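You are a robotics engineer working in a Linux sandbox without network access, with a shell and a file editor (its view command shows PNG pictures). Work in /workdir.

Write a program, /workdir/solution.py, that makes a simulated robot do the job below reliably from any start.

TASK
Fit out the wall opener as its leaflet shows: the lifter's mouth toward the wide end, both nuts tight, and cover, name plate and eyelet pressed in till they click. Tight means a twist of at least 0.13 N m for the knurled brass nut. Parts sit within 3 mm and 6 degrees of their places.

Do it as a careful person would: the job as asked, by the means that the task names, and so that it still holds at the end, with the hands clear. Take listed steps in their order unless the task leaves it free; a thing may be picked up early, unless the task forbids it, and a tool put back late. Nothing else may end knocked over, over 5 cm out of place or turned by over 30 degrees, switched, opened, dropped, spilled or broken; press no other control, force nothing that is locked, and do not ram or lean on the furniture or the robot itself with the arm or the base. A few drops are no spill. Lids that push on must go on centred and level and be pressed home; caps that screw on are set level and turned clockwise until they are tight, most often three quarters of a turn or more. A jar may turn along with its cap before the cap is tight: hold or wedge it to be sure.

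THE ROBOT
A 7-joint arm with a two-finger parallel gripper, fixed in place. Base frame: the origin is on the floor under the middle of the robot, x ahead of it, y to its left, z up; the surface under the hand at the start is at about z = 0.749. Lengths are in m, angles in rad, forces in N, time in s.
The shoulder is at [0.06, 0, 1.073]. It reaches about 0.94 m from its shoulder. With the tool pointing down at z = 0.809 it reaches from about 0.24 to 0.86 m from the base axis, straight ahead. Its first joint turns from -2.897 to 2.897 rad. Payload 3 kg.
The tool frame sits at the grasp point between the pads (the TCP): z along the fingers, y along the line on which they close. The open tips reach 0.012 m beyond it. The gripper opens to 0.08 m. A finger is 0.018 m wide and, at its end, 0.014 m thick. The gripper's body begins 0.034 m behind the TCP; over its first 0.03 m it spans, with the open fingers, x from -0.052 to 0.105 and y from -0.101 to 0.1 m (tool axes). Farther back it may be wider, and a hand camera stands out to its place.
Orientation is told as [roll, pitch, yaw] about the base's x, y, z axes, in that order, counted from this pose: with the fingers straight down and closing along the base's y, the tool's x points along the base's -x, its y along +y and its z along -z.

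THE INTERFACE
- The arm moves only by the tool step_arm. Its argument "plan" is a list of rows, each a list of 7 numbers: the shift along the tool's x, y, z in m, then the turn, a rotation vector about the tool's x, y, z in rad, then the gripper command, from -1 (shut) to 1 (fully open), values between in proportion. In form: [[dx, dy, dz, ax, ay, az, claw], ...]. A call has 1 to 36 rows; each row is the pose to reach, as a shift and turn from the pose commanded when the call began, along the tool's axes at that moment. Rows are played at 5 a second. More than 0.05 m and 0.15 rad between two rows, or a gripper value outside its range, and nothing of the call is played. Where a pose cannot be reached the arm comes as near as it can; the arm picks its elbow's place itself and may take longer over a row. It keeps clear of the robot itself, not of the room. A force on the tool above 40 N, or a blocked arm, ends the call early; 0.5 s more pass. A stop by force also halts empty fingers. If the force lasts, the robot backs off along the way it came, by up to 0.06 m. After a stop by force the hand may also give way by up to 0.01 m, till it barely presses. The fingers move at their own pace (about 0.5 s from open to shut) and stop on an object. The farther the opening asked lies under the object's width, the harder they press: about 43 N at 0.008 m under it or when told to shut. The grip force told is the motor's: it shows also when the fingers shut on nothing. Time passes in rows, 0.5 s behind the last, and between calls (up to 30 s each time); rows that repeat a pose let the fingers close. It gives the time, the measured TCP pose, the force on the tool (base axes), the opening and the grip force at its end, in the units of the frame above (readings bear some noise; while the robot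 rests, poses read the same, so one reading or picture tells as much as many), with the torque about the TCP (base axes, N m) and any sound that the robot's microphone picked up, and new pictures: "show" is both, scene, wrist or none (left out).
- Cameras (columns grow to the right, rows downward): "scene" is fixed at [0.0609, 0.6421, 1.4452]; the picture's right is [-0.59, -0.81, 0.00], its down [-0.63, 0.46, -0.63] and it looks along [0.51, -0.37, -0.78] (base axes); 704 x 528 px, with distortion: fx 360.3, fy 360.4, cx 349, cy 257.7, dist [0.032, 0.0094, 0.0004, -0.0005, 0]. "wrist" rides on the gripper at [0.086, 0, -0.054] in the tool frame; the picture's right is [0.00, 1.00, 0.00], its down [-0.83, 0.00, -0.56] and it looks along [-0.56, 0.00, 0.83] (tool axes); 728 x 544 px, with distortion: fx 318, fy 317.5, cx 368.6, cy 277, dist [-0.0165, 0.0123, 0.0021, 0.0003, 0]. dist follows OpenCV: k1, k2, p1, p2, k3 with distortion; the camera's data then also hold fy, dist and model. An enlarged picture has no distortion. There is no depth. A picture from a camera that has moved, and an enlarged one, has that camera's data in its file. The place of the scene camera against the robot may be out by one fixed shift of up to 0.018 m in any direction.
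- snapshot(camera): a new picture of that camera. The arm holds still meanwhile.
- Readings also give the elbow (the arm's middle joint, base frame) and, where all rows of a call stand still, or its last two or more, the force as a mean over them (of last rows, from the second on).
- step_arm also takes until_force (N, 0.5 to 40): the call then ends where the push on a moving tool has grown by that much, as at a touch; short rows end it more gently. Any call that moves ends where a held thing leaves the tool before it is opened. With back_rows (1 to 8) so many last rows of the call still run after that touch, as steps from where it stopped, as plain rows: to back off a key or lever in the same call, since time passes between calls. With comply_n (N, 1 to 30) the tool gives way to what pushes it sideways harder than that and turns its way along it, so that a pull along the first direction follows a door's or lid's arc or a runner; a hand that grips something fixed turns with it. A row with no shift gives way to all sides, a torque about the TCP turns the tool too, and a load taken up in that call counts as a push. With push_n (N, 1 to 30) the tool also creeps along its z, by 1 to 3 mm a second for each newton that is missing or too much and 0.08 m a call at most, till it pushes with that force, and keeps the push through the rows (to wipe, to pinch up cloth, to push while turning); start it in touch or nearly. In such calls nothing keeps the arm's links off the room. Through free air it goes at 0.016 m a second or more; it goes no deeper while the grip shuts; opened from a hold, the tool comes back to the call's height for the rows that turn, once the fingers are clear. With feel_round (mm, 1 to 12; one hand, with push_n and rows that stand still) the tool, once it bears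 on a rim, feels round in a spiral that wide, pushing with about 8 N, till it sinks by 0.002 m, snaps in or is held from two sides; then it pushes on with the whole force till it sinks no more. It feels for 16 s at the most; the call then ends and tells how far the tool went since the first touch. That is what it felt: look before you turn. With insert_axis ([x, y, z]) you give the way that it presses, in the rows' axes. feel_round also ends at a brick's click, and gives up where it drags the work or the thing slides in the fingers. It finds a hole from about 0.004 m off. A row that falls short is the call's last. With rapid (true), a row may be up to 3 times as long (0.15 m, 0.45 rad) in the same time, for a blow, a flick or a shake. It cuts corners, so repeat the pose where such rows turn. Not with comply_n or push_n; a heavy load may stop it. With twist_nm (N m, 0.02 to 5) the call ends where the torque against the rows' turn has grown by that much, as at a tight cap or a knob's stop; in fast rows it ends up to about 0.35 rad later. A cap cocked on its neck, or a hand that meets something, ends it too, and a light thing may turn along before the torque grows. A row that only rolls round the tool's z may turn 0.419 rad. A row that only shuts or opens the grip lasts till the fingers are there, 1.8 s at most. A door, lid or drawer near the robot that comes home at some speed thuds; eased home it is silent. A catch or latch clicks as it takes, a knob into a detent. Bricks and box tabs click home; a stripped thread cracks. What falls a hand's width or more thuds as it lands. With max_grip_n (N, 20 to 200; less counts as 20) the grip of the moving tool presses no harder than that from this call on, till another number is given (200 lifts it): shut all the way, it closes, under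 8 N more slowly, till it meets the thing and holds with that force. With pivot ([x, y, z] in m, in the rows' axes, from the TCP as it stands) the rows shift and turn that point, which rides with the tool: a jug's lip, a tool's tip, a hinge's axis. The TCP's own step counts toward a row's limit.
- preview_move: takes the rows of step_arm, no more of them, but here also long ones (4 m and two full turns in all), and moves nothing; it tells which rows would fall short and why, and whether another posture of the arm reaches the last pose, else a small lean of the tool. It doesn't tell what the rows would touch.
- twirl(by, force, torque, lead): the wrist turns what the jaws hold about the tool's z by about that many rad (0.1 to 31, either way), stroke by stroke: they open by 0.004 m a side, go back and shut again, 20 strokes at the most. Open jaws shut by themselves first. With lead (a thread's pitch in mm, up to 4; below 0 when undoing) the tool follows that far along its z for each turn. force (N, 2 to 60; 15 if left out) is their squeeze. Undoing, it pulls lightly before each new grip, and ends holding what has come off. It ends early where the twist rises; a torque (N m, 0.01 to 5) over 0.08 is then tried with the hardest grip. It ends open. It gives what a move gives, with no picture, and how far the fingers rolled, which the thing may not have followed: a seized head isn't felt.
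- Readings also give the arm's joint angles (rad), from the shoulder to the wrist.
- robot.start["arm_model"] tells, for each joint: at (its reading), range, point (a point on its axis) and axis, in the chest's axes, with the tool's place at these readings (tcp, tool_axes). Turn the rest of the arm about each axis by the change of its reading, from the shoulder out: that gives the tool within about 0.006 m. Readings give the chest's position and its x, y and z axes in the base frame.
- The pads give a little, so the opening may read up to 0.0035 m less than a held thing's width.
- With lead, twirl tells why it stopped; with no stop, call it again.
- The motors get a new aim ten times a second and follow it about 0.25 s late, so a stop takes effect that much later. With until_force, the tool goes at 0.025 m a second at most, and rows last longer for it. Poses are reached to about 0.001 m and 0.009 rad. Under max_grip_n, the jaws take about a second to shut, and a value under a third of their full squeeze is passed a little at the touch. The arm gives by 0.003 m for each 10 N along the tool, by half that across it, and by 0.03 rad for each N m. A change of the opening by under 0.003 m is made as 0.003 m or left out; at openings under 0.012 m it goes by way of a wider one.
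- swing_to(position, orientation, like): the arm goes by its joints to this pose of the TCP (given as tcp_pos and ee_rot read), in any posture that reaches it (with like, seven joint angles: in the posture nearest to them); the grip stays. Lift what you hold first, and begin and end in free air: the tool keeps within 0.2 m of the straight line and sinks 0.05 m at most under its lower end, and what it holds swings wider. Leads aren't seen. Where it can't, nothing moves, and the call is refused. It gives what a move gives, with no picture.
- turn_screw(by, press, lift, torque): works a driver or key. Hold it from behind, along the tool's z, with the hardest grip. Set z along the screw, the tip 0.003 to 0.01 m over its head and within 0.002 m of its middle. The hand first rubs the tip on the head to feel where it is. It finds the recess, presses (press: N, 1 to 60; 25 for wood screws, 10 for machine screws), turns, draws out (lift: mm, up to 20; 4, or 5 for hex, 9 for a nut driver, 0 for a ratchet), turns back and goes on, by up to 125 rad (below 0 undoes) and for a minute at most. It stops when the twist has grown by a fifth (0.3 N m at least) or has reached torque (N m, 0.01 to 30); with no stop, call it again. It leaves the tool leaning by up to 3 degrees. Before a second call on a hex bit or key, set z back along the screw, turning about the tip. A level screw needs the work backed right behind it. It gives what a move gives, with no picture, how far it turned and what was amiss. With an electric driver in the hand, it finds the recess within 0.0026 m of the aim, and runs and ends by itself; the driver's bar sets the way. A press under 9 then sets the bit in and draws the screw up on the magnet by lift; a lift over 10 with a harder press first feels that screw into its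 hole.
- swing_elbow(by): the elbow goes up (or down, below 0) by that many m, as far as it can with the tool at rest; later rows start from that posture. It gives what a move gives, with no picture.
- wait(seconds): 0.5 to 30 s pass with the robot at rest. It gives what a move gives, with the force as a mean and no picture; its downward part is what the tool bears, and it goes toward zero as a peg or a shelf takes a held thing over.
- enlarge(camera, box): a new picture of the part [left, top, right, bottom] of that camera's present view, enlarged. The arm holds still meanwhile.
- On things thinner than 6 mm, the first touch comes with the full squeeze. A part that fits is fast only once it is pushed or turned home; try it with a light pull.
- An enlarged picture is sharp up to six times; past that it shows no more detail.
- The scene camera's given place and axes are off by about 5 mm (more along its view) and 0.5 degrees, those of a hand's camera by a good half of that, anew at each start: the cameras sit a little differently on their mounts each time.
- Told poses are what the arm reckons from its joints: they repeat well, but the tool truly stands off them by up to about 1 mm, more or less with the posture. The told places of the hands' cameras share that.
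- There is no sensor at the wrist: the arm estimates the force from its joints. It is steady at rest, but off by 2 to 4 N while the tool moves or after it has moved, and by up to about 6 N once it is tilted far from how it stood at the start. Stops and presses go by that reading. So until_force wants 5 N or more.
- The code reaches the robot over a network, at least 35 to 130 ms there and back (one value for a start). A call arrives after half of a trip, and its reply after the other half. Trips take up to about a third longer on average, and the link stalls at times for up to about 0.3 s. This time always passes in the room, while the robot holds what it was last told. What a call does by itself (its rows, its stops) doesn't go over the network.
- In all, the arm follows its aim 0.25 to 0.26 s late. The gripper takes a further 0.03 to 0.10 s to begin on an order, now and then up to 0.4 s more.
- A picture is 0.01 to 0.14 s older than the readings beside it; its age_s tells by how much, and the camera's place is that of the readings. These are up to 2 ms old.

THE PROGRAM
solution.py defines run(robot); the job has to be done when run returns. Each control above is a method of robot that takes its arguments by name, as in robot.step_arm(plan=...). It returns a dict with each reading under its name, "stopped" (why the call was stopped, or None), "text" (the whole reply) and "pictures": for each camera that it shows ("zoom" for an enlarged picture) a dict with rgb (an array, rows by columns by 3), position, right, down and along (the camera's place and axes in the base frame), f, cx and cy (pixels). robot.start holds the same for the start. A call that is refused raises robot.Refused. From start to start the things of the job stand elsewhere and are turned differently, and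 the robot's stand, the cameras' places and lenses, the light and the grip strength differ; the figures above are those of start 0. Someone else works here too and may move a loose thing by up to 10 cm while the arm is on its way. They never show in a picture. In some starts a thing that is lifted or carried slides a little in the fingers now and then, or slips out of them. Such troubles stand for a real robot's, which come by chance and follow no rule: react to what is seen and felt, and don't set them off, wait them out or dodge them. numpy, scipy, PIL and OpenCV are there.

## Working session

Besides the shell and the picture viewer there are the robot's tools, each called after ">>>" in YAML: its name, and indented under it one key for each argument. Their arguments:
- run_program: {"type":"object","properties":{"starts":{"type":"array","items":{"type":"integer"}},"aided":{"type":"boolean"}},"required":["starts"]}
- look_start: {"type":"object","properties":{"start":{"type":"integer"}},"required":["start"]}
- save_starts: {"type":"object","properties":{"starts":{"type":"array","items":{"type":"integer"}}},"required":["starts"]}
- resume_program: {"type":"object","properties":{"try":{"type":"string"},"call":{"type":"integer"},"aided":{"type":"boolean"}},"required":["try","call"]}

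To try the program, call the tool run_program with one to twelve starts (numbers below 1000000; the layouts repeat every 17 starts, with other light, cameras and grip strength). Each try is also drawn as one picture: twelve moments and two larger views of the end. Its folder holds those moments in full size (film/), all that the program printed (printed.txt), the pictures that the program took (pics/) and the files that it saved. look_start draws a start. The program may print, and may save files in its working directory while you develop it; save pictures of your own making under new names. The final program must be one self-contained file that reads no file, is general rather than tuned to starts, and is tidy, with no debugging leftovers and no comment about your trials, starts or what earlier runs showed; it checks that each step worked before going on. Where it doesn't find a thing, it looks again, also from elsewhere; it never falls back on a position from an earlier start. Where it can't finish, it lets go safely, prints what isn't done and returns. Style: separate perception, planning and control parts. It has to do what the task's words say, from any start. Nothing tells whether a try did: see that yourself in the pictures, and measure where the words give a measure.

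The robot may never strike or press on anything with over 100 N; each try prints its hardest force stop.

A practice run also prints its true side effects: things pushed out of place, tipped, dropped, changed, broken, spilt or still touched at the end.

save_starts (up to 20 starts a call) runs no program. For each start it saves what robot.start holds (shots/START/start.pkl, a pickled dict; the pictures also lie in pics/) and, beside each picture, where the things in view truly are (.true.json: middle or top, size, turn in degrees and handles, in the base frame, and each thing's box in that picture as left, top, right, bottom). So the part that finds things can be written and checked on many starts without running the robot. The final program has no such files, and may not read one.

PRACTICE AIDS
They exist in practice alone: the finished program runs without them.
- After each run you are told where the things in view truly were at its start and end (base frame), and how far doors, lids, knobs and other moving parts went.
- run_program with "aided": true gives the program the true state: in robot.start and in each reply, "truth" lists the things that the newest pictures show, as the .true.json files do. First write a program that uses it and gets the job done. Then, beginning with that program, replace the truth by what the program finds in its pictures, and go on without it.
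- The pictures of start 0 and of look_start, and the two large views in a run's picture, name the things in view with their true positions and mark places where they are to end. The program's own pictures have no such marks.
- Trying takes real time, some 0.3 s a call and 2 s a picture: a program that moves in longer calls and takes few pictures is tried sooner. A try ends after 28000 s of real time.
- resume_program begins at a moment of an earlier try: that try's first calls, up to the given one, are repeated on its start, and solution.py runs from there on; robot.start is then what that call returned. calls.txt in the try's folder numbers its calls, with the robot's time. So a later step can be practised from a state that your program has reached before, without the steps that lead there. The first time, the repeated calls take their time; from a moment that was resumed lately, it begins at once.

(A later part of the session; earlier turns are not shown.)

```bash
cd /workdir && wc -l src/*.py && cat build.sh && cat src/q_job.py
```

```text
  183 src/a_geometry.py
  141 src/b_models.py
  180 src/c_view.py
   24 src/d_scan.py
   48 src/e_stereo.py
  214 src/f_parts.py
   48 src/g_eyes.py
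  137 src/h_bench.py
  111 src/m_kinematics.py
   71 src/n_terrain.py
  286 src/o_planner.py
  111 src/p_arm.py
  422 src/q_job.py
 1976 total
#!/bin/bash
cd /workdir
cat src/[a-y]_*.py tmp/spy.py "$@" > solution.py
python -m py_compile solution.py && python -m pyflakes solution.py 2>/dev/null | head


class Fitter:
    """Carries out the leaflet's steps."""

    STATIONS = [(0.2, -0.11), (0.0, -0.11), (-0.2, -0.11)]
    EYE_HEIGHT, SAFE_HEIGHT, HOVER = 0.38, 0.2, 0.04
    TOUCH, PRESSES, NUT_SQUEEZE = 7, (18, 32), 35
    PLAIN, FAIR = 0.58, 0.44
    ATTEMPTS = 9

    def __init__(self, robot):
        self.arm = Arm(robot)
        self.eyes = Eyes(robot, self.arm)
        self.bench = Bench()
        self.kind = self.grip = self.held = None
        self.upset = set()

    def planner(self, target=None):
        return Planner(self.arm.kinematics, self.bench.terrain(target))

    # ---- Looking around ----

    def travel(self, goal):
        """Take the empty hand to a pose over the top of everything."""
        arm, safe = self.arm, self.bench.table() + self.SAFE_HEIGHT
        if arm.pose[2, 3] < safe - 5 * MM:
            arm.move(raised(arm.pose, safe - arm.pose[2, 3]), 0.04)
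        above = raised(goal, max(0.0, safe - goal[2, 3]))
        if not (arm.swing(above) or arm.move(above)) or not (above[2, 3] == goal[2, 3] or arm.move(goal, 0.04)):
            raise Setback("the arm did not get to its place")

    def look_from(self, point, pitch, winding):
        """Aim the camera at a point, with the hand turned by these degrees; tells whether that can be done."""
        kinematics = self.arm.kinematics
        hand = pose_of(yaw=kinematics.azimuth(pose_of(point)) + winding * DEG, pitch=pitch * DEG)
        hand[:3, 3] = point - apply(hand @ self.eyes.mount, (0, 0, self.EYE_HEIGHT))
        if kinematics.slack(hand) < 0.03 or kinematics.posture(hand) is None:
            return False
        self.travel(hand)
        if self.arm.opening < FULL_OPENING - MM:
            self.arm.set_opening(FULL_OPENING)
        return True

    def overlook(self, point):
        """Put the camera high over a point; tells whether that can be done."""
        return any(self.look_from(point, *turns) for turns in itertools.product((34, 24, 12, 0), (0, 180, 90, -90)))

    def stations(self, tried=0):
        """Points along the front of the jig to look down on, a little elsewhere at each further try."""
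        aside = 0.02 * np.array([np.cos(2.4 * tried), np.sin(2.4 * tried)]) * (tried > 0)
        return [apply(self.bench.plaque, (*(station + aside), -PLAQUE_HEIGHT)) for station in self.STATIONS]

    def find_plaque(self, tried):
        """Find the plaque with the scene camera and, after a miss, also by looking all over the bench."""
        views = [self.eyes.scene()]
        for bearing in np.arange(-70, 71, 35) * DEG if tried else []:
            if self.overlook(np.array([0.6 * np.cos(bearing), 0.6 * np.sin(bearing), self.bench.table()])):
                views.append(self.eyes.snapshot())
        self.bench.guess_plaque(views[tried % 2:])
        for station in self.stations(tried):
            if self.overlook(station) and self.eyes.calibrate():
                break
        self.survey(tried)

    def survey(self, tried):
        """Measure the plaque, the parts and all that stands near them, by three views from each station."""
        arm, bench, shots = self.arm, self.bench, []
        for station in self.stations(tried):
            if self.overlook(station):
                centre = arm.aim
                shots.append([self.eyes.snapshot(bench.fitted())])
                for bearing in arm.kinematics.azimuth(centre) + np.array([135, -135]) * DEG:
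                    arm.move(shifted(centre, 0.035 * np.array([np.cos(bearing), np.sin(bearing), 0])))
                    shots[-1].append(self.eyes.snapshot(bench.fitted()))
        middles = sorted((views[0] for views in shots), key=lambda view: flat_distance(view.pose, bench.plaque))
        if not shots or not bench.measure_plaque(middles):
            raise Setback("the plaque is not in sight")
        bench.note_standing(shots, [sighting for view in middles for sighting in bench.note_parts(view)])

    def lookouts(self, kind):
        """Points over which to look for a part: where it was last seen, and then all the stations."""
        known = sorted((other for other in self.bench.loose if other.kind is kind), key=lambda other: -other.score)
        return [other.pose[:3, 3] for other in known[:2]] + self.stations()

    def locate(self, seat):
        """Find a loose part for a seat; unless it plainly stands upright, it is studied from all sides."""
        bench, kind, studied = self.bench, seat.kind, []
        points = self.lookouts(kind)
        for point in filter(self.overlook, [] if kind in self.upset else points):
            for sighting in bench.note_parts(self.eyes.snapshot(bench.fitted())):
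                found = sighting.kind is kind and self.inspect(sighting, 5 * MM, self.PLAIN)
                if found:
                    return found
        for point in filter(self.overlook, points):
            view = self.eyes.snapshot()
            bench.note_parts(view)
            for place in bench.suspects(view, kind, point):
                if all(np.linalg.norm(place - other) > 10 * MM for other in studied):
                    studied.append(place)
                    found = self.study(seat, place + kind.middle)
                    if found:
                        return found
        raise Setback(f"no {kind.name} is in sight")

    def inspect(self, sighting, span, least):
        """Take a close look for a standing part within the span of where it was seen."""
        kind = sighting.kind
        view = self.eyes.zoom(apply(sighting.pose, kind.middle), kind.radius + span + 8 * MM, self.bench.fitted())
        return self.bench.confirm(view, sighting, span, least)

    def study(self, seat, middle):
        """Look at a point from above and from three sides for a part that may lie in any way."""
        views, radius = [], seat.kind.radius + 25 * MM
        if self.overlook(middle):
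            views.append(self.eyes.zoom(middle, radius, self.bench.fitted()))
        for side in (120, 0, -120):
            if any(self.look_from(middle, pitch, side + turn)
                   for pitch, turn in itertools.product((-4, 6, 16), (0, -25, 25))):
                views.append(self.eyes.zoom(middle, radius, self.bench.fitted()))
        return self.bench.identify(views, seat, middle, self.FAIR) if len(views) > 2 else None

    # ---- Taking and carrying ----

    def take(self, seat):
        """Grip the part for a seat; returns its transfer and whether that ends at the seat."""
        bench, kind = self.bench, seat.kind
        sighting = self.locate(seat)
        if sighting.tumbled:
            transfer = self.planner(sighting).righting(kind, bench.plaque, sighting.pose)
            if transfer.place is None:
                raise Setback(f"the tumbled {kind.name} cannot be reached")
            log('PLAN right', seat.name, transfer.grip, round(transfer.cost, 1), 'lean', round(np.arcsin(-transfer.pick[2, 0]) / DEG), round(np.arcsin(-transfer.place[2, 0]) / DEG), 'tilt', round(tilt_of(sighting.pose) / DEG), round(tilt_of(transfer.place @ inverse(transfer.pick) @ sighting.pose) / DEG))  #DEV
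            self.hover_over(transfer.pick, transfer.grip.opening)
            self.grasp(sighting, transfer.grip, transfer.pick)
            return transfer, False
        for _ in range(3):
            transfer, direct = self.planner(sighting).next_transfer(seat, bench.plaque, sighting.pose)
            if transfer.grip is None:
                raise Setback(f"the {kind.name} cannot be reached")
            log('PLAN', seat.name, direct, transfer.grip, round(transfer.cost, 1), 'lean', round(np.arcsin(-transfer.pick[2, 0]) / DEG))  #DEV
            self.hover_over(transfer.pick, transfer.grip.opening)
            planned, sighting = sighting, self.inspect(sighting, 12 * MM, self.FAIR)
            if sighting is None:
                raise Setback(f"the {kind.name} is no longer where it was")
            change = sighting.pose @ inverse(planned.pose)
            if flat_distance(sighting.pose, planned.pose) < 5 * MM and abs(yaw_of(change)) < 5 * DEG:
                self.grasp(sighting, transfer.grip, change @ transfer.pick)
                return transfer, direct
        raise Setback(f"the {kind.name} does not stay in its place")

    def grasp(self, sighting, grip, pick):
        arm, kind = self.arm, sighting.kind
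        depth = np.ptp(apply(sighting.pose, kind.corners)[:, 2]) + 3 * MM
        arm.move(raised(pick, depth), 0.01)
        if arm.push(depth, 9) and arm.pose[2, 3] > pick[2, 3] + 2.5 * MM:
            raise Setback(f"the fingers met something beside the {kind.name}")
        arm.relax()
        arm.set_opening(0.0)
        if abs(arm.gap - grip.width + 1.5 * MM) > (7 if sighting.tumbled else 3.5) * MM:
            arm.set_opening(grip.opening)
            raise Setback(f"the fingers did not close on the {kind.name}")
        self.kind, self.grip = kind, replace(grip, width=min(grip.width, arm.gap + 2 * MM))
        self.held = inverse(raised(pick, arm.pose[2, 3] - pick[2, 3])) @ sighting.pose
        self.bench.loose.remove(sighting)

    def check_hold(self):
        if self.arm.gap < self.grip.width - 6 * MM:
            self.held = None
            self.bench.loose.append(Sighting(self.kind, pose_of((*self.arm.pose[:2, 3], self.bench.table()))))
            raise Setback(f"the {self.kind.name} slipped out of the fingers")

    def held_height(self):
        """How high the held part's underside is over the plaque's top."""
        return self.bench.height(self.arm.pose @ self.held)

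    def carry(self, goal):
        """Lift the held part as little as will do and take it to the hand pose `goal`."""
        arm = self.arm
        load = apply(self.held, np.vstack([solid.points for solid in self.kind.shape.solids]))
        route = self.planner().route(arm.aim, goal, arm.turn_to(goal), self.grip.width, load)
        arrived = arm.play(path(arm.aim, route[0], 0.0, 0.015) + route + path(route[-1], goal, 0.0, 0.015) + [goal])
        self.check_hold()
        if not arrived:
            raise Setback(f"the arm was stopped while it carried the {self.kind.name}")

    def let_go(self, opening):
        self.arm.relax()
        self.arm.set_opening(opening)
        self.held = None
        self.arm.rise(self.HOVER)

    def set_down(self, drop):
        """Lower the held part by `drop` at most, till it stands, and leave it there."""
        self.arm.push(drop, 6)
        self.check_hold()
        self.bench.loose.append(Sighting(self.kind, pose_of((*(self.arm.pose @ self.held)[:2, 3], self.bench.table()), yaw_of(self.arm.pose @ self.held))))
        self.let_go(self.grip.opening)

    def park(self, place):
        """Stand the held part on the bench at the hand pose `place`."""
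        self.carry(raised(place, 12 * MM))
        self.set_down(14 * MM)

    def free_hand(self):
        """Put down whatever is held, on a free spot if one can be reached, and lift the hand clear."""
        arm, bench = self.arm, self.bench
        with contextlib.suppress(Setback):
            if self.held is not None:
                place = self.planner().parking(self.kind, bench.plaque, arm.pose, self.held, self.grip.opening)
                if place is not None:
                    self.park(place)
        with contextlib.suppress(Setback):
            if self.held is not None:
                self.set_down(self.held_height() + PLAQUE_HEIGHT + 2 * MM)
            arm.rise(self.HOVER)

    # ---- Seating ----

    def line_up(self, seat):
        """Bring the held part to hover over its seat, by pictures that show both."""
        arm, bench, kind = self.arm, self.bench, seat.kind
        hover = max(seat.mouth, 0) + Planner.HEADROOM
        for _ in range(5):
            part = arm.pose @ self.held
            view = self.eyes.zoom(apply(part, (0, 0, -6 * MM)), max(55 * MM, kind.radius + 15 * MM), bench.fitted())
            part, support = find_held(view, kind, arm.pose, part)
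            view.blockers.append((kind.shape, part))
            if support < 0.45 or not bench.follow_plaque(view):
                raise Setback(f"the {kind.name} and its seat cannot be made out")
            self.held = inverse(arm.pose) @ part
            goal = seat.pose(bench.plaque, hover)
            yaws = yaw_of(part) + np.array([0, -8, 8, -20, 20, -40, 40]) * DEG if kind.is_round else [yaw_of(goal)]
            goals = [pose_of(goal[:3, 3], yaw) @ inverse(self.held) for yaw in yaws]
            miss = twist_of(inverse(goals[0]) @ arm.pose)
            near = np.linalg.norm(miss[:3]) < 3.5 * MM and np.abs(miss[3:]).max() < 3 * DEG
            planner = None if near else self.planner()
            goal = next((goal for goal in goals
                         if near or planner.allows(raised(goal, seat.mouth - hover), self.grip.width)), None)
            if goal is None:
                raise Setback(f"the {kind.name} has slid too far in the fingers")
            arm.move(goal, 0.01)
            self.check_hold()
            if near:
                return
        raise Setback(f"the {kind.name} does not stay put in the fingers")

    def enter(self, seat):
        """Lower the held part into its seat, feeling round for the way in where it meets the rim."""
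        arm, kind = self.arm, seat.kind
        end = seat.mouth - 1.5 * MM if kind is MAGNET else seat.home - 4 * MM
        inside = seat.mouth + (2 if kind is MAGNET else -3) * MM
        for _ in range(3):
            self.line_up(seat)
            clicks = arm.clicks
            arm.push(self.held_height() - end, self.TOUCH)
            log('depth', round(self.held_height() * 1e3, 1), arm.clicks - clicks)  #DEV
            at_rim = inside < self.held_height() < seat.mouth + 2.5 * MM
            felt = at_rim and arm.clicks == clicks and kind is not MAGNET and arm.feel_round(9)
            log('felt', felt, round(self.held_height() * 1e3, 1), arm.clicks - clicks) if at_rim else 0  #DEV
            self.check_hold()
            if felt or arm.clicks > clicks or (kind is not NUT and self.held_height() < inside):
                return
            arm.rise(max(seat.mouth, 0) + Planner.HEADROOM - self.held_height(), 0.01)
            self.check_hold()
        raise Setback(f"the {seat.name} did not go into its seat")

    def press(self, clicks):
        """Press down, harder each time, till more than so many clicks have been heard."""
        for force in self.PRESSES:
            if self.arm.clicks == clicks:
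                self.arm.push(22 * MM, force)
                log('pressed', force, round(self.arm.pose[2, 3] * 1e3, 1), self.arm.clicks - clicks)  #DEV

    def place(self, seat):
        """Fetch a seat's part, by way of a new grip where that is needed, and put it in."""
        arm = self.arm
        for _ in range(5):
            transfer, direct = self.take(seat)
            if direct:
                break
            self.park(transfer.place)
        else:
            raise Setback(f"no grip was found that can seat the {seat.name}")
        hover = max(seat.mouth, 0) + Planner.HEADROOM
        self.carry(raised(transfer.place, hover - self.bench.height(transfer.place @ self.held)))
        clicks = arm.clicks
        self.enter(seat)
        if seat.clicks:
            self.press(clicks)
        elif seat.kind is LIFTER:
            arm.push(max(0.0, self.held_height()) + 6 * MM, 12)
        elif seat.kind is NUT:
            axis = arm.aim @ self.held
            axis = pose_of(axis[:3, 3])
            arm.turn_about(axis, self.planner().free_turn(arm.aim, axis))
        self.let_go(STROKE_OPENING if seat.kind is NUT else self.grip.opening)

    # ---- Checking and finishing ----

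    def examine(self, seat):
        """The pose of the part in the seat under the hand, or None if the seat is empty."""
        bench, kind = self.bench, seat.kind
        middle = seat.pose(bench.plaque, seat.home + kind.height / 2)[:3, 3]
        return bench.find_at(self.eyes.zoom(middle, max(60 * MM, kind.radius + 25 * MM), bench.fitted()), seat)

    def hover_over(self, hand, opening):
        """Take the empty hand to hover over a planned pose."""
        if hand is None:
            raise Setback("the hand cannot get at the seat")
        self.travel(raised(hand, self.HOVER))
        self.arm.set_opening(opening)

    def poke(self, seat):
        """Press the part in a seat down with the tips of the shut fingers."""
        arm = self.arm
        self.hover_over(self.planner().fingertips_on(seat, self.bench.plaque), 0.0)
        arm.push(self.HOVER + 4 * MM, self.TOUCH)
        if seat.clicks:
            self.press(arm.clicks)
        else:
            arm.feel_round(9)
        arm.rise(self.HOVER)
        arm.set_opening(2 * seat.kind.inner_radius + 20 * MM)

    def run_down(self, axis, stroke, height):
        """Turn a nut down from a height over its home; tells whether it was then felt to be tight.

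        The fingers squeeze so that they slip on the knurl at two to three times the twist asked for.
        The arm's sense of twist is noisy, so it has to stop several strokes in a row; and as such a
        stop jerks the nut back a little, plain strokes come last."""
        arm = self.arm

        def turn(height, **options):
            if not arm.regrip(raised(stroke.start, max(height, 0.0)), axis, self.NUT_SQUEEZE) or arm.gap < 15 * MM:
                raise Setback("the fingers lost the nut")
            arm.turn_about(axis, stroke.angle, **options)

        for level in np.arange(height, -NUT_PITCH, -NUT_PITCH * stroke.angle / (2 * np.pi)):
            turn(level)
        twist, stops = float(np.clip(0.007 * arm.squeeze, 0.15, 0.25)), 0
        for _ in range(round(4 * np.pi / stroke.angle)):
            turn(0.0, twist_nm=twist)
            stops = stops + 1 if "torque" in arm.stopped else 0
            log('test', stops)  #DEV
            if stops == 3:
                turn(0.0)
                turn(0.0)
                return True
        return False

    def tighten(self, seat):
        """Take hold of the nut on a stud and turn it till it is tight."""
        arm, bench = self.arm, self.bench
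        planned = seat.pose(bench.plaque, seat.home)
        stroke = self.planner().best_stroke(planned)
        self.hover_over(stroke and stroke.start, STROKE_OPENING)
        nut = self.examine(seat)
        if nut is None:
            raise Setback(f"the {seat.name} is not on its stud")
        axis = seat.pose(bench.plaque, seat.home)
        start = axis @ inverse(planned) @ stroke.start
        left = np.clip(bench.height(nut) - seat.home, 0, 7 * MM)
        arm.move(raised(start, left + 16 * MM), 0.01)
        if arm.push(16 * MM, 9):
            raise Setback(f"the fingers met something beside the {seat.name}")
        tight = self.run_down(axis, replace(stroke, start=start), left)
        self.let_go(STROKE_OPENING)
        if not tight:
            raise Setback(f"the {seat.name} did not come tight")

    def fit(self, seat, tried):
        """One attempt at a step of the leaflet, going on from what earlier attempts have left."""
        arm, bench = self.arm, self.bench
        clicks, part = arm.clicks, None
        if tried % 3 == 2:
            self.survey(tried)
        if tried:
            self.upset.add(seat.kind)
            self.hover_over(self.planner().fingertips_on(seat, bench.plaque), FULL_OPENING)
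            part = self.examine(seat)
        if part is None or (tried > 2 and not bench.is_inside(seat, part)):
            self.place(seat)
            part = self.examine(seat)
        if seat.clicks and arm.clicks > clicks:
            return
        if part is None:
            raise Setback(f"the {seat.name} is not in its seat")
        if seat.kind is NUT:
            self.tighten(seat)
        elif seat.clicks or not bench.is_home(seat, part):
            self.poke(seat)
        else:
            return
        part = self.examine(seat)
        if arm.clicks == clicks and (part is None or not bench.is_home(seat, part)):
            raise Setback(f"the {seat.name} is not all the way home")

    def persist(self, step, *arguments):
        """Try a step till it works, freeing the hand after each setback; tells whether it did."""
        for tried in range(self.ATTEMPTS):
            try:
                step(*arguments, tried)
                return True
            except Setback as setback:
                print(f"Setback: {setback}.")
                self.free_hand()
        return False


def run(robot):
    fitter = Fitter(robot)
    if fitter.persist(fitter.find_plaque):
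        for seat in LEAFLET:
            if not fitter.persist(fitter.fit, seat):
                break
            fitter.bench.seated.append(seat)
    with contextlib.suppress(Setback):
        fitter.overlook(fitter.bench.plaque[:3, 3])
        fitter.eyes.snapshot()  #DEV
    left = [seat.name for seat in LEAFLET if seat not in fitter.bench.seated]
    print(f"Not done: {', '.join(left)}." if left else "The wall opener is fitted out.")
```

```bash
cd /workdir && cat src/h_bench.py src/g_eyes.py
```

```text
class Bench:
    """What is known of the workplace: the plaque, the parts and whatever else stands about."""

    def __init__(self):
        self.plaque = pose_of((0, 0, 0.77))
        self.colour = None
        self.standing = np.empty((0, 3))
        self.loose = []
        self.seated = []

    def table(self):
        return self.plaque[2, 3] - PLAQUE_HEIGHT

    def fitted(self):
        """The (shape, pose) pairs of the parts that are on the plaque."""
        return [(seat.kind.shape, seat.pose(self.plaque, seat.home)) for seat in self.seated]

    def guess_plaque(self, views):
        """Take the plaque's rough pose from the view that shows it best."""
        plane, yaws = pose_of((0, 0, self.plaque[2, 3])), np.arange(0, 360, 4) * DEG
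        matches = [scan(view, PLAQUE.rims, plane, (-0.1, 1.0, -0.95, 0.95), 3 * MM, yaws) for view in views]
        log('guess', [(round(float(a), 2), b[:3, 3].round(3).tolist(), round(yaw_of(b) / DEG)) for a, b in matches])  #DEV
        self.plaque = max(matches, key=lambda match: match[0])[1]

    def measure_plaque(self, views):
        """Find the plaque's pose from overhead views, the nearest first; tells whether it was found."""
        poses = [self.plaque @ pose_of(yaw=yaw) for yaw in np.arange(-6, 7) * DEG]
        pose, _ = search_pose(views[0], PLAQUE, poses, shift_grid(np.eye(3)[:2], [0.04] * 2, 2 * MM), 2 * MM)
        pose, support = fit_pose(views, PLAQUE, pose, [5 * MM] * 3 + [0, 0, 0.03],
                                 np.array([6, 4, 3, 2, 1.5, 1.2, 1]) * MM)
        log('plaque', pose[:3, 3].round(4), round(yaw_of(pose) / DEG, 2), round(support, 2))  #DEV
        if support > 0.3:
            self.plaque = pose
        return support > 0.3

    def follow_plaque(self, view):
        """Measure the plaque again from close by, as it has some play in its jig."""
        pose, support = fit_pose([view], PLAQUE, self.plaque, [1.5 * MM, 1.5 * MM, 0.3 * MM, 0, 0, 0.005],
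                                 np.r_[3 * MM, 2 * MM, FINE_REACHES])
        log('follow', (twist_of(inverse(self.plaque) @ pose) * 1e3).round(2), round(support, 2))  #DEV
        if support > 0.3:
            self.plaque = pose
        return support > 0.3

    def note_parts(self, view):
        """Bring the loose parts up to date with an overhead view; returns those seen in it."""
        colour = bench_colour(view, self.plaque)
        self.colour = self.colour if colour is None else colour
        kinds = dict.fromkeys(seat.kind for seat in LEAFLET if seat not in self.seated)
        seen = [sighting for sighting in find_parts(view, self.plaque, kinds, self.colour)
                if all(flat_distance(sighting.pose, pose) > 12 * MM for _, pose in self.fitted())]
        log('seen', [(s.kind.name, s.pose[:3, 3].round(3).tolist(), round(float(s.score), 2)) for s in seen])  #DEV
        self.loose = seen + [old for old in self.loose if not in_full_view(view, old)
                             and not any(overlap(old, new) for new in seen)]
        return seen

    def accept(self, kind, match, least):
        """Match all kinds of this one's colour; returns the sighting if it wins with a good enough score."""
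        found = [match(rival) for rival in KINDS if rival.colour == kind.colour]
        log('confirm', [(s.kind.name, s.pose[:3, 3].round(4).tolist(), round(yaw_of(s.pose) / DEG), round(tilt_of(s.pose) / DEG), round(float(s.edges), 2), round(float(s.colour), 2)) for s in found])  #DEV
        best = max(found, key=lambda sighting: sighting.close_score)
        keep('confirm', kind=best.kind.name, pose=best.pose, score=best.score, plaque=self.plaque)  #DEV
        if best.close_score < least:
            return None
        self.loose = [best] + [other for other in self.loose if not overlap(other, best)]
        return best if best.kind is kind else None

    def confirm(self, view, sighting, span, least):
        """The part as a close view shows it near an earlier sighting, or None if it is not there."""
        place = sighting.pose[:3, 3]
        self.loose = [other for other in self.loose if other is not sighting]
        return self.accept(sighting.kind, lambda kind: match_part(view, kind, place, span, 0.8 * MM, self.colour), least)

    def suspects(self, view, kind, point):
        """Places near a point where a view shows something of a part's colour, the nearest first."""
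        fitted = [seat.pose(self.plaque, 0) for seat in self.seated if seat.kind.colour == kind.colour]
        places = [place for place in colour_places(view, self.plaque, kind, self.colour)
                  if np.linalg.norm(place - point) < 0.2
                  and all(flat_distance(pose_of(place), pose) > 12 * MM for pose in fitted)]
        return sorted(places, key=lambda place: np.linalg.norm(place - point))

    def identify(self, views, seat, middle, least):
        """The part for a seat, however it lies near a point, or None if it is not there to be taken."""
        keep('study', kind=seat.kind.name, middle=middle, count=len(views), plaque=self.plaque, colour=self.colour, seated=[s.name for s in self.seated])  #DEV
        sighting = self.accept(seat.kind, lambda kind: find_tumbled(views, kind, middle, self.colour), least)
        if sighting is None or self.is_inside(seat, sighting.pose):
            return None
        x, y, z = sighting.pose[:3, 3]
        ground = ground_height(self.plaque, (x, y, z))
        if tilt_of(sighting.pose) < 5 * DEG and abs(z - ground) < 3.5 * MM:
            sighting.pose, sighting.tumbled = pose_of((x, y, ground), yaw_of(sighting.pose)), False
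        return sighting

    def find_at(self, view, seat):
        """The pose of the part in a seat, as a close view shows it, or None if the seat is empty."""
        view.blockers.append((seat.kind.shape, seat.pose(self.plaque, seat.home)))
        self.follow_plaque(view)
        view.blockers.pop()
        sighting = find_seated(view, seat, self.plaque, self.colour)
        keep('seated', seat=seat.name, pose=sighting.pose, score=sighting.score, plaque=self.plaque)  #DEV
        return sighting.pose if sighting.score > LIKELY else None

    def height(self, pose):
        """How high a pose is over the plaque's top."""
        return pose[2, 3] - self.plaque[2, 3]

    def is_inside(self, seat, pose):
        """Whether a part has entered its seat, so that pulling at it might lift the plaque."""
        return (flat_distance(pose, seat.pose(self.plaque, 0)) < 4 * MM and tilt_of(pose) < 6 * DEG
                and self.height(pose) < seat.mouth - 1 * MM)

    def is_home(self, seat, pose):
        return self.height(pose) < seat.home + (1.2 if seat.clicks else 2.5) * MM and tilt_of(pose) < 4 * DEG

    def note_standing(self, shots, sightings):
        """Map what is neither the jig nor a part, from groups of overhead views side by side."""
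        points = np.vstack([standing_points(views, self.table()) for views in shots])
        points = without_ghosts(points, sum(shots, []), self.colour)
        local = apply(inverse(self.plaque), points)
        known = (np.abs(local[:, :2]) < (np.abs(JIG_OUTLINE).max(0) + 12) * MM).all(1)
        for sighting in sightings:
            known |= np.linalg.norm(points[:, :2] - sighting.pose[:2, 3], axis=1) < sighting.kind.radius + 10 * MM
        self.standing = points[~known | (points[:, 2] > self.table() + 60 * MM)]

    def terrain(self, target=None):
        """The height map. Of the part that is to be taken, it holds no more than the bare shape of a tumbled one."""
        things = [(shape, pose, 1 * MM) for shape, pose in self.fitted()]
        things += [(other.kind.shape, other.pose, 2 * MM) for other in self.loose
                   if other is not target and (other.tumbled or other.pose[2, 3] < self.table() + 5 * MM)]
        standing = self.standing
        if target is not None:
            offsets = standing - apply(target.pose, target.kind.middle)
            standing = standing[np.linalg.norm(offsets, axis=1) > target.kind.radius + 8 * MM]
            things += [(target.kind.shape, target.pose, 0.0)] * target.tumbled
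        return Terrain(self.plaque, standing, things)


class Eyes:
    """Takes pictures with the hand camera, whose place on the hand it checks against the fingers."""

    def __init__(self, robot, arm):
        self.robot, self.arm = robot, arm
        self.lens = robot.start["pictures"]["wrist"]
        self.told_mount = self.mount = inverse(arm.pose) @ told_pose(self.lens)
        self.mount_support = 0.0

    def view(self, picture, blockers):
        hand = self.arm.pose
        return View(picture, hand @ self.mount, [(finger_shape(self.arm.gap), hand), *blockers])

    def scene(self):
        picture = self.robot.snapshot(camera="scene")["pictures"]["scene"]
        return View(picture, told_pose(picture))

    def snapshot(self, blockers=()):
        return self.view(self.robot.snapshot(camera="wrist")["pictures"]["wrist"], blockers)

    def enlarged(self, points):
        """An enlarged picture that takes in these points."""
        whole = View(self.lens, self.arm.pose @ self.mount)
        size = np.array(whole.rgb.shape[1::-1])
        pixels = np.clip(whole.project(points), 0, size)
        half = size / 2 * np.clip((np.ptp(pixels, axis=0) / size).max(), 1 / 6, 1)
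        middle = np.clip((pixels.min(0) + pixels.max(0)) / 2, half, size - half)
        box = np.r_[middle - half, middle + half].round().astype(int).tolist()
        return self.robot.enlarge(camera="wrist", box=box)["pictures"]["zoom"]

    def zoom(self, centre, radius, blockers=()):
        around = radius * np.vstack([np.eye(3), -np.eye(3)]) @ (self.arm.pose @ self.mount)[:3, :3].T
        return self.view(self.enlarged(centre + around[[0, 1, 3, 4]]), blockers)

    def calibrate(self):
        """Find the camera's place on the hand from the open fingers; tells whether they were clear to see."""
        marks = FINGER_MARKS.rims[:, :3]
        picture = self.enlarged(apply(self.arm.pose, np.vstack([marks * 1.25, marks * 0.8])))
        view = View(picture, self.told_mount)
        shifts = shift_grid(np.eye(3), [7 * MM] * 3, 0.7 * MM)
        fingers, _ = search_pose(view, FINGER_MARKS, [np.eye(4)], shifts, 0.7 * MM)
        fingers, support = fit_pose([view], FINGER_MARKS, fingers, [2 * MM] * 3 + [0] * 3)
        log('mount', (fingers[:3, 3] * 1e3).round(1), round(support, 2))  #DEV
        if support > max(self.mount_support, 0.4):
            self.mount, self.mount_support = inverse(fingers) @ self.told_mount, support
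        return self.mount_support > 0.85
```

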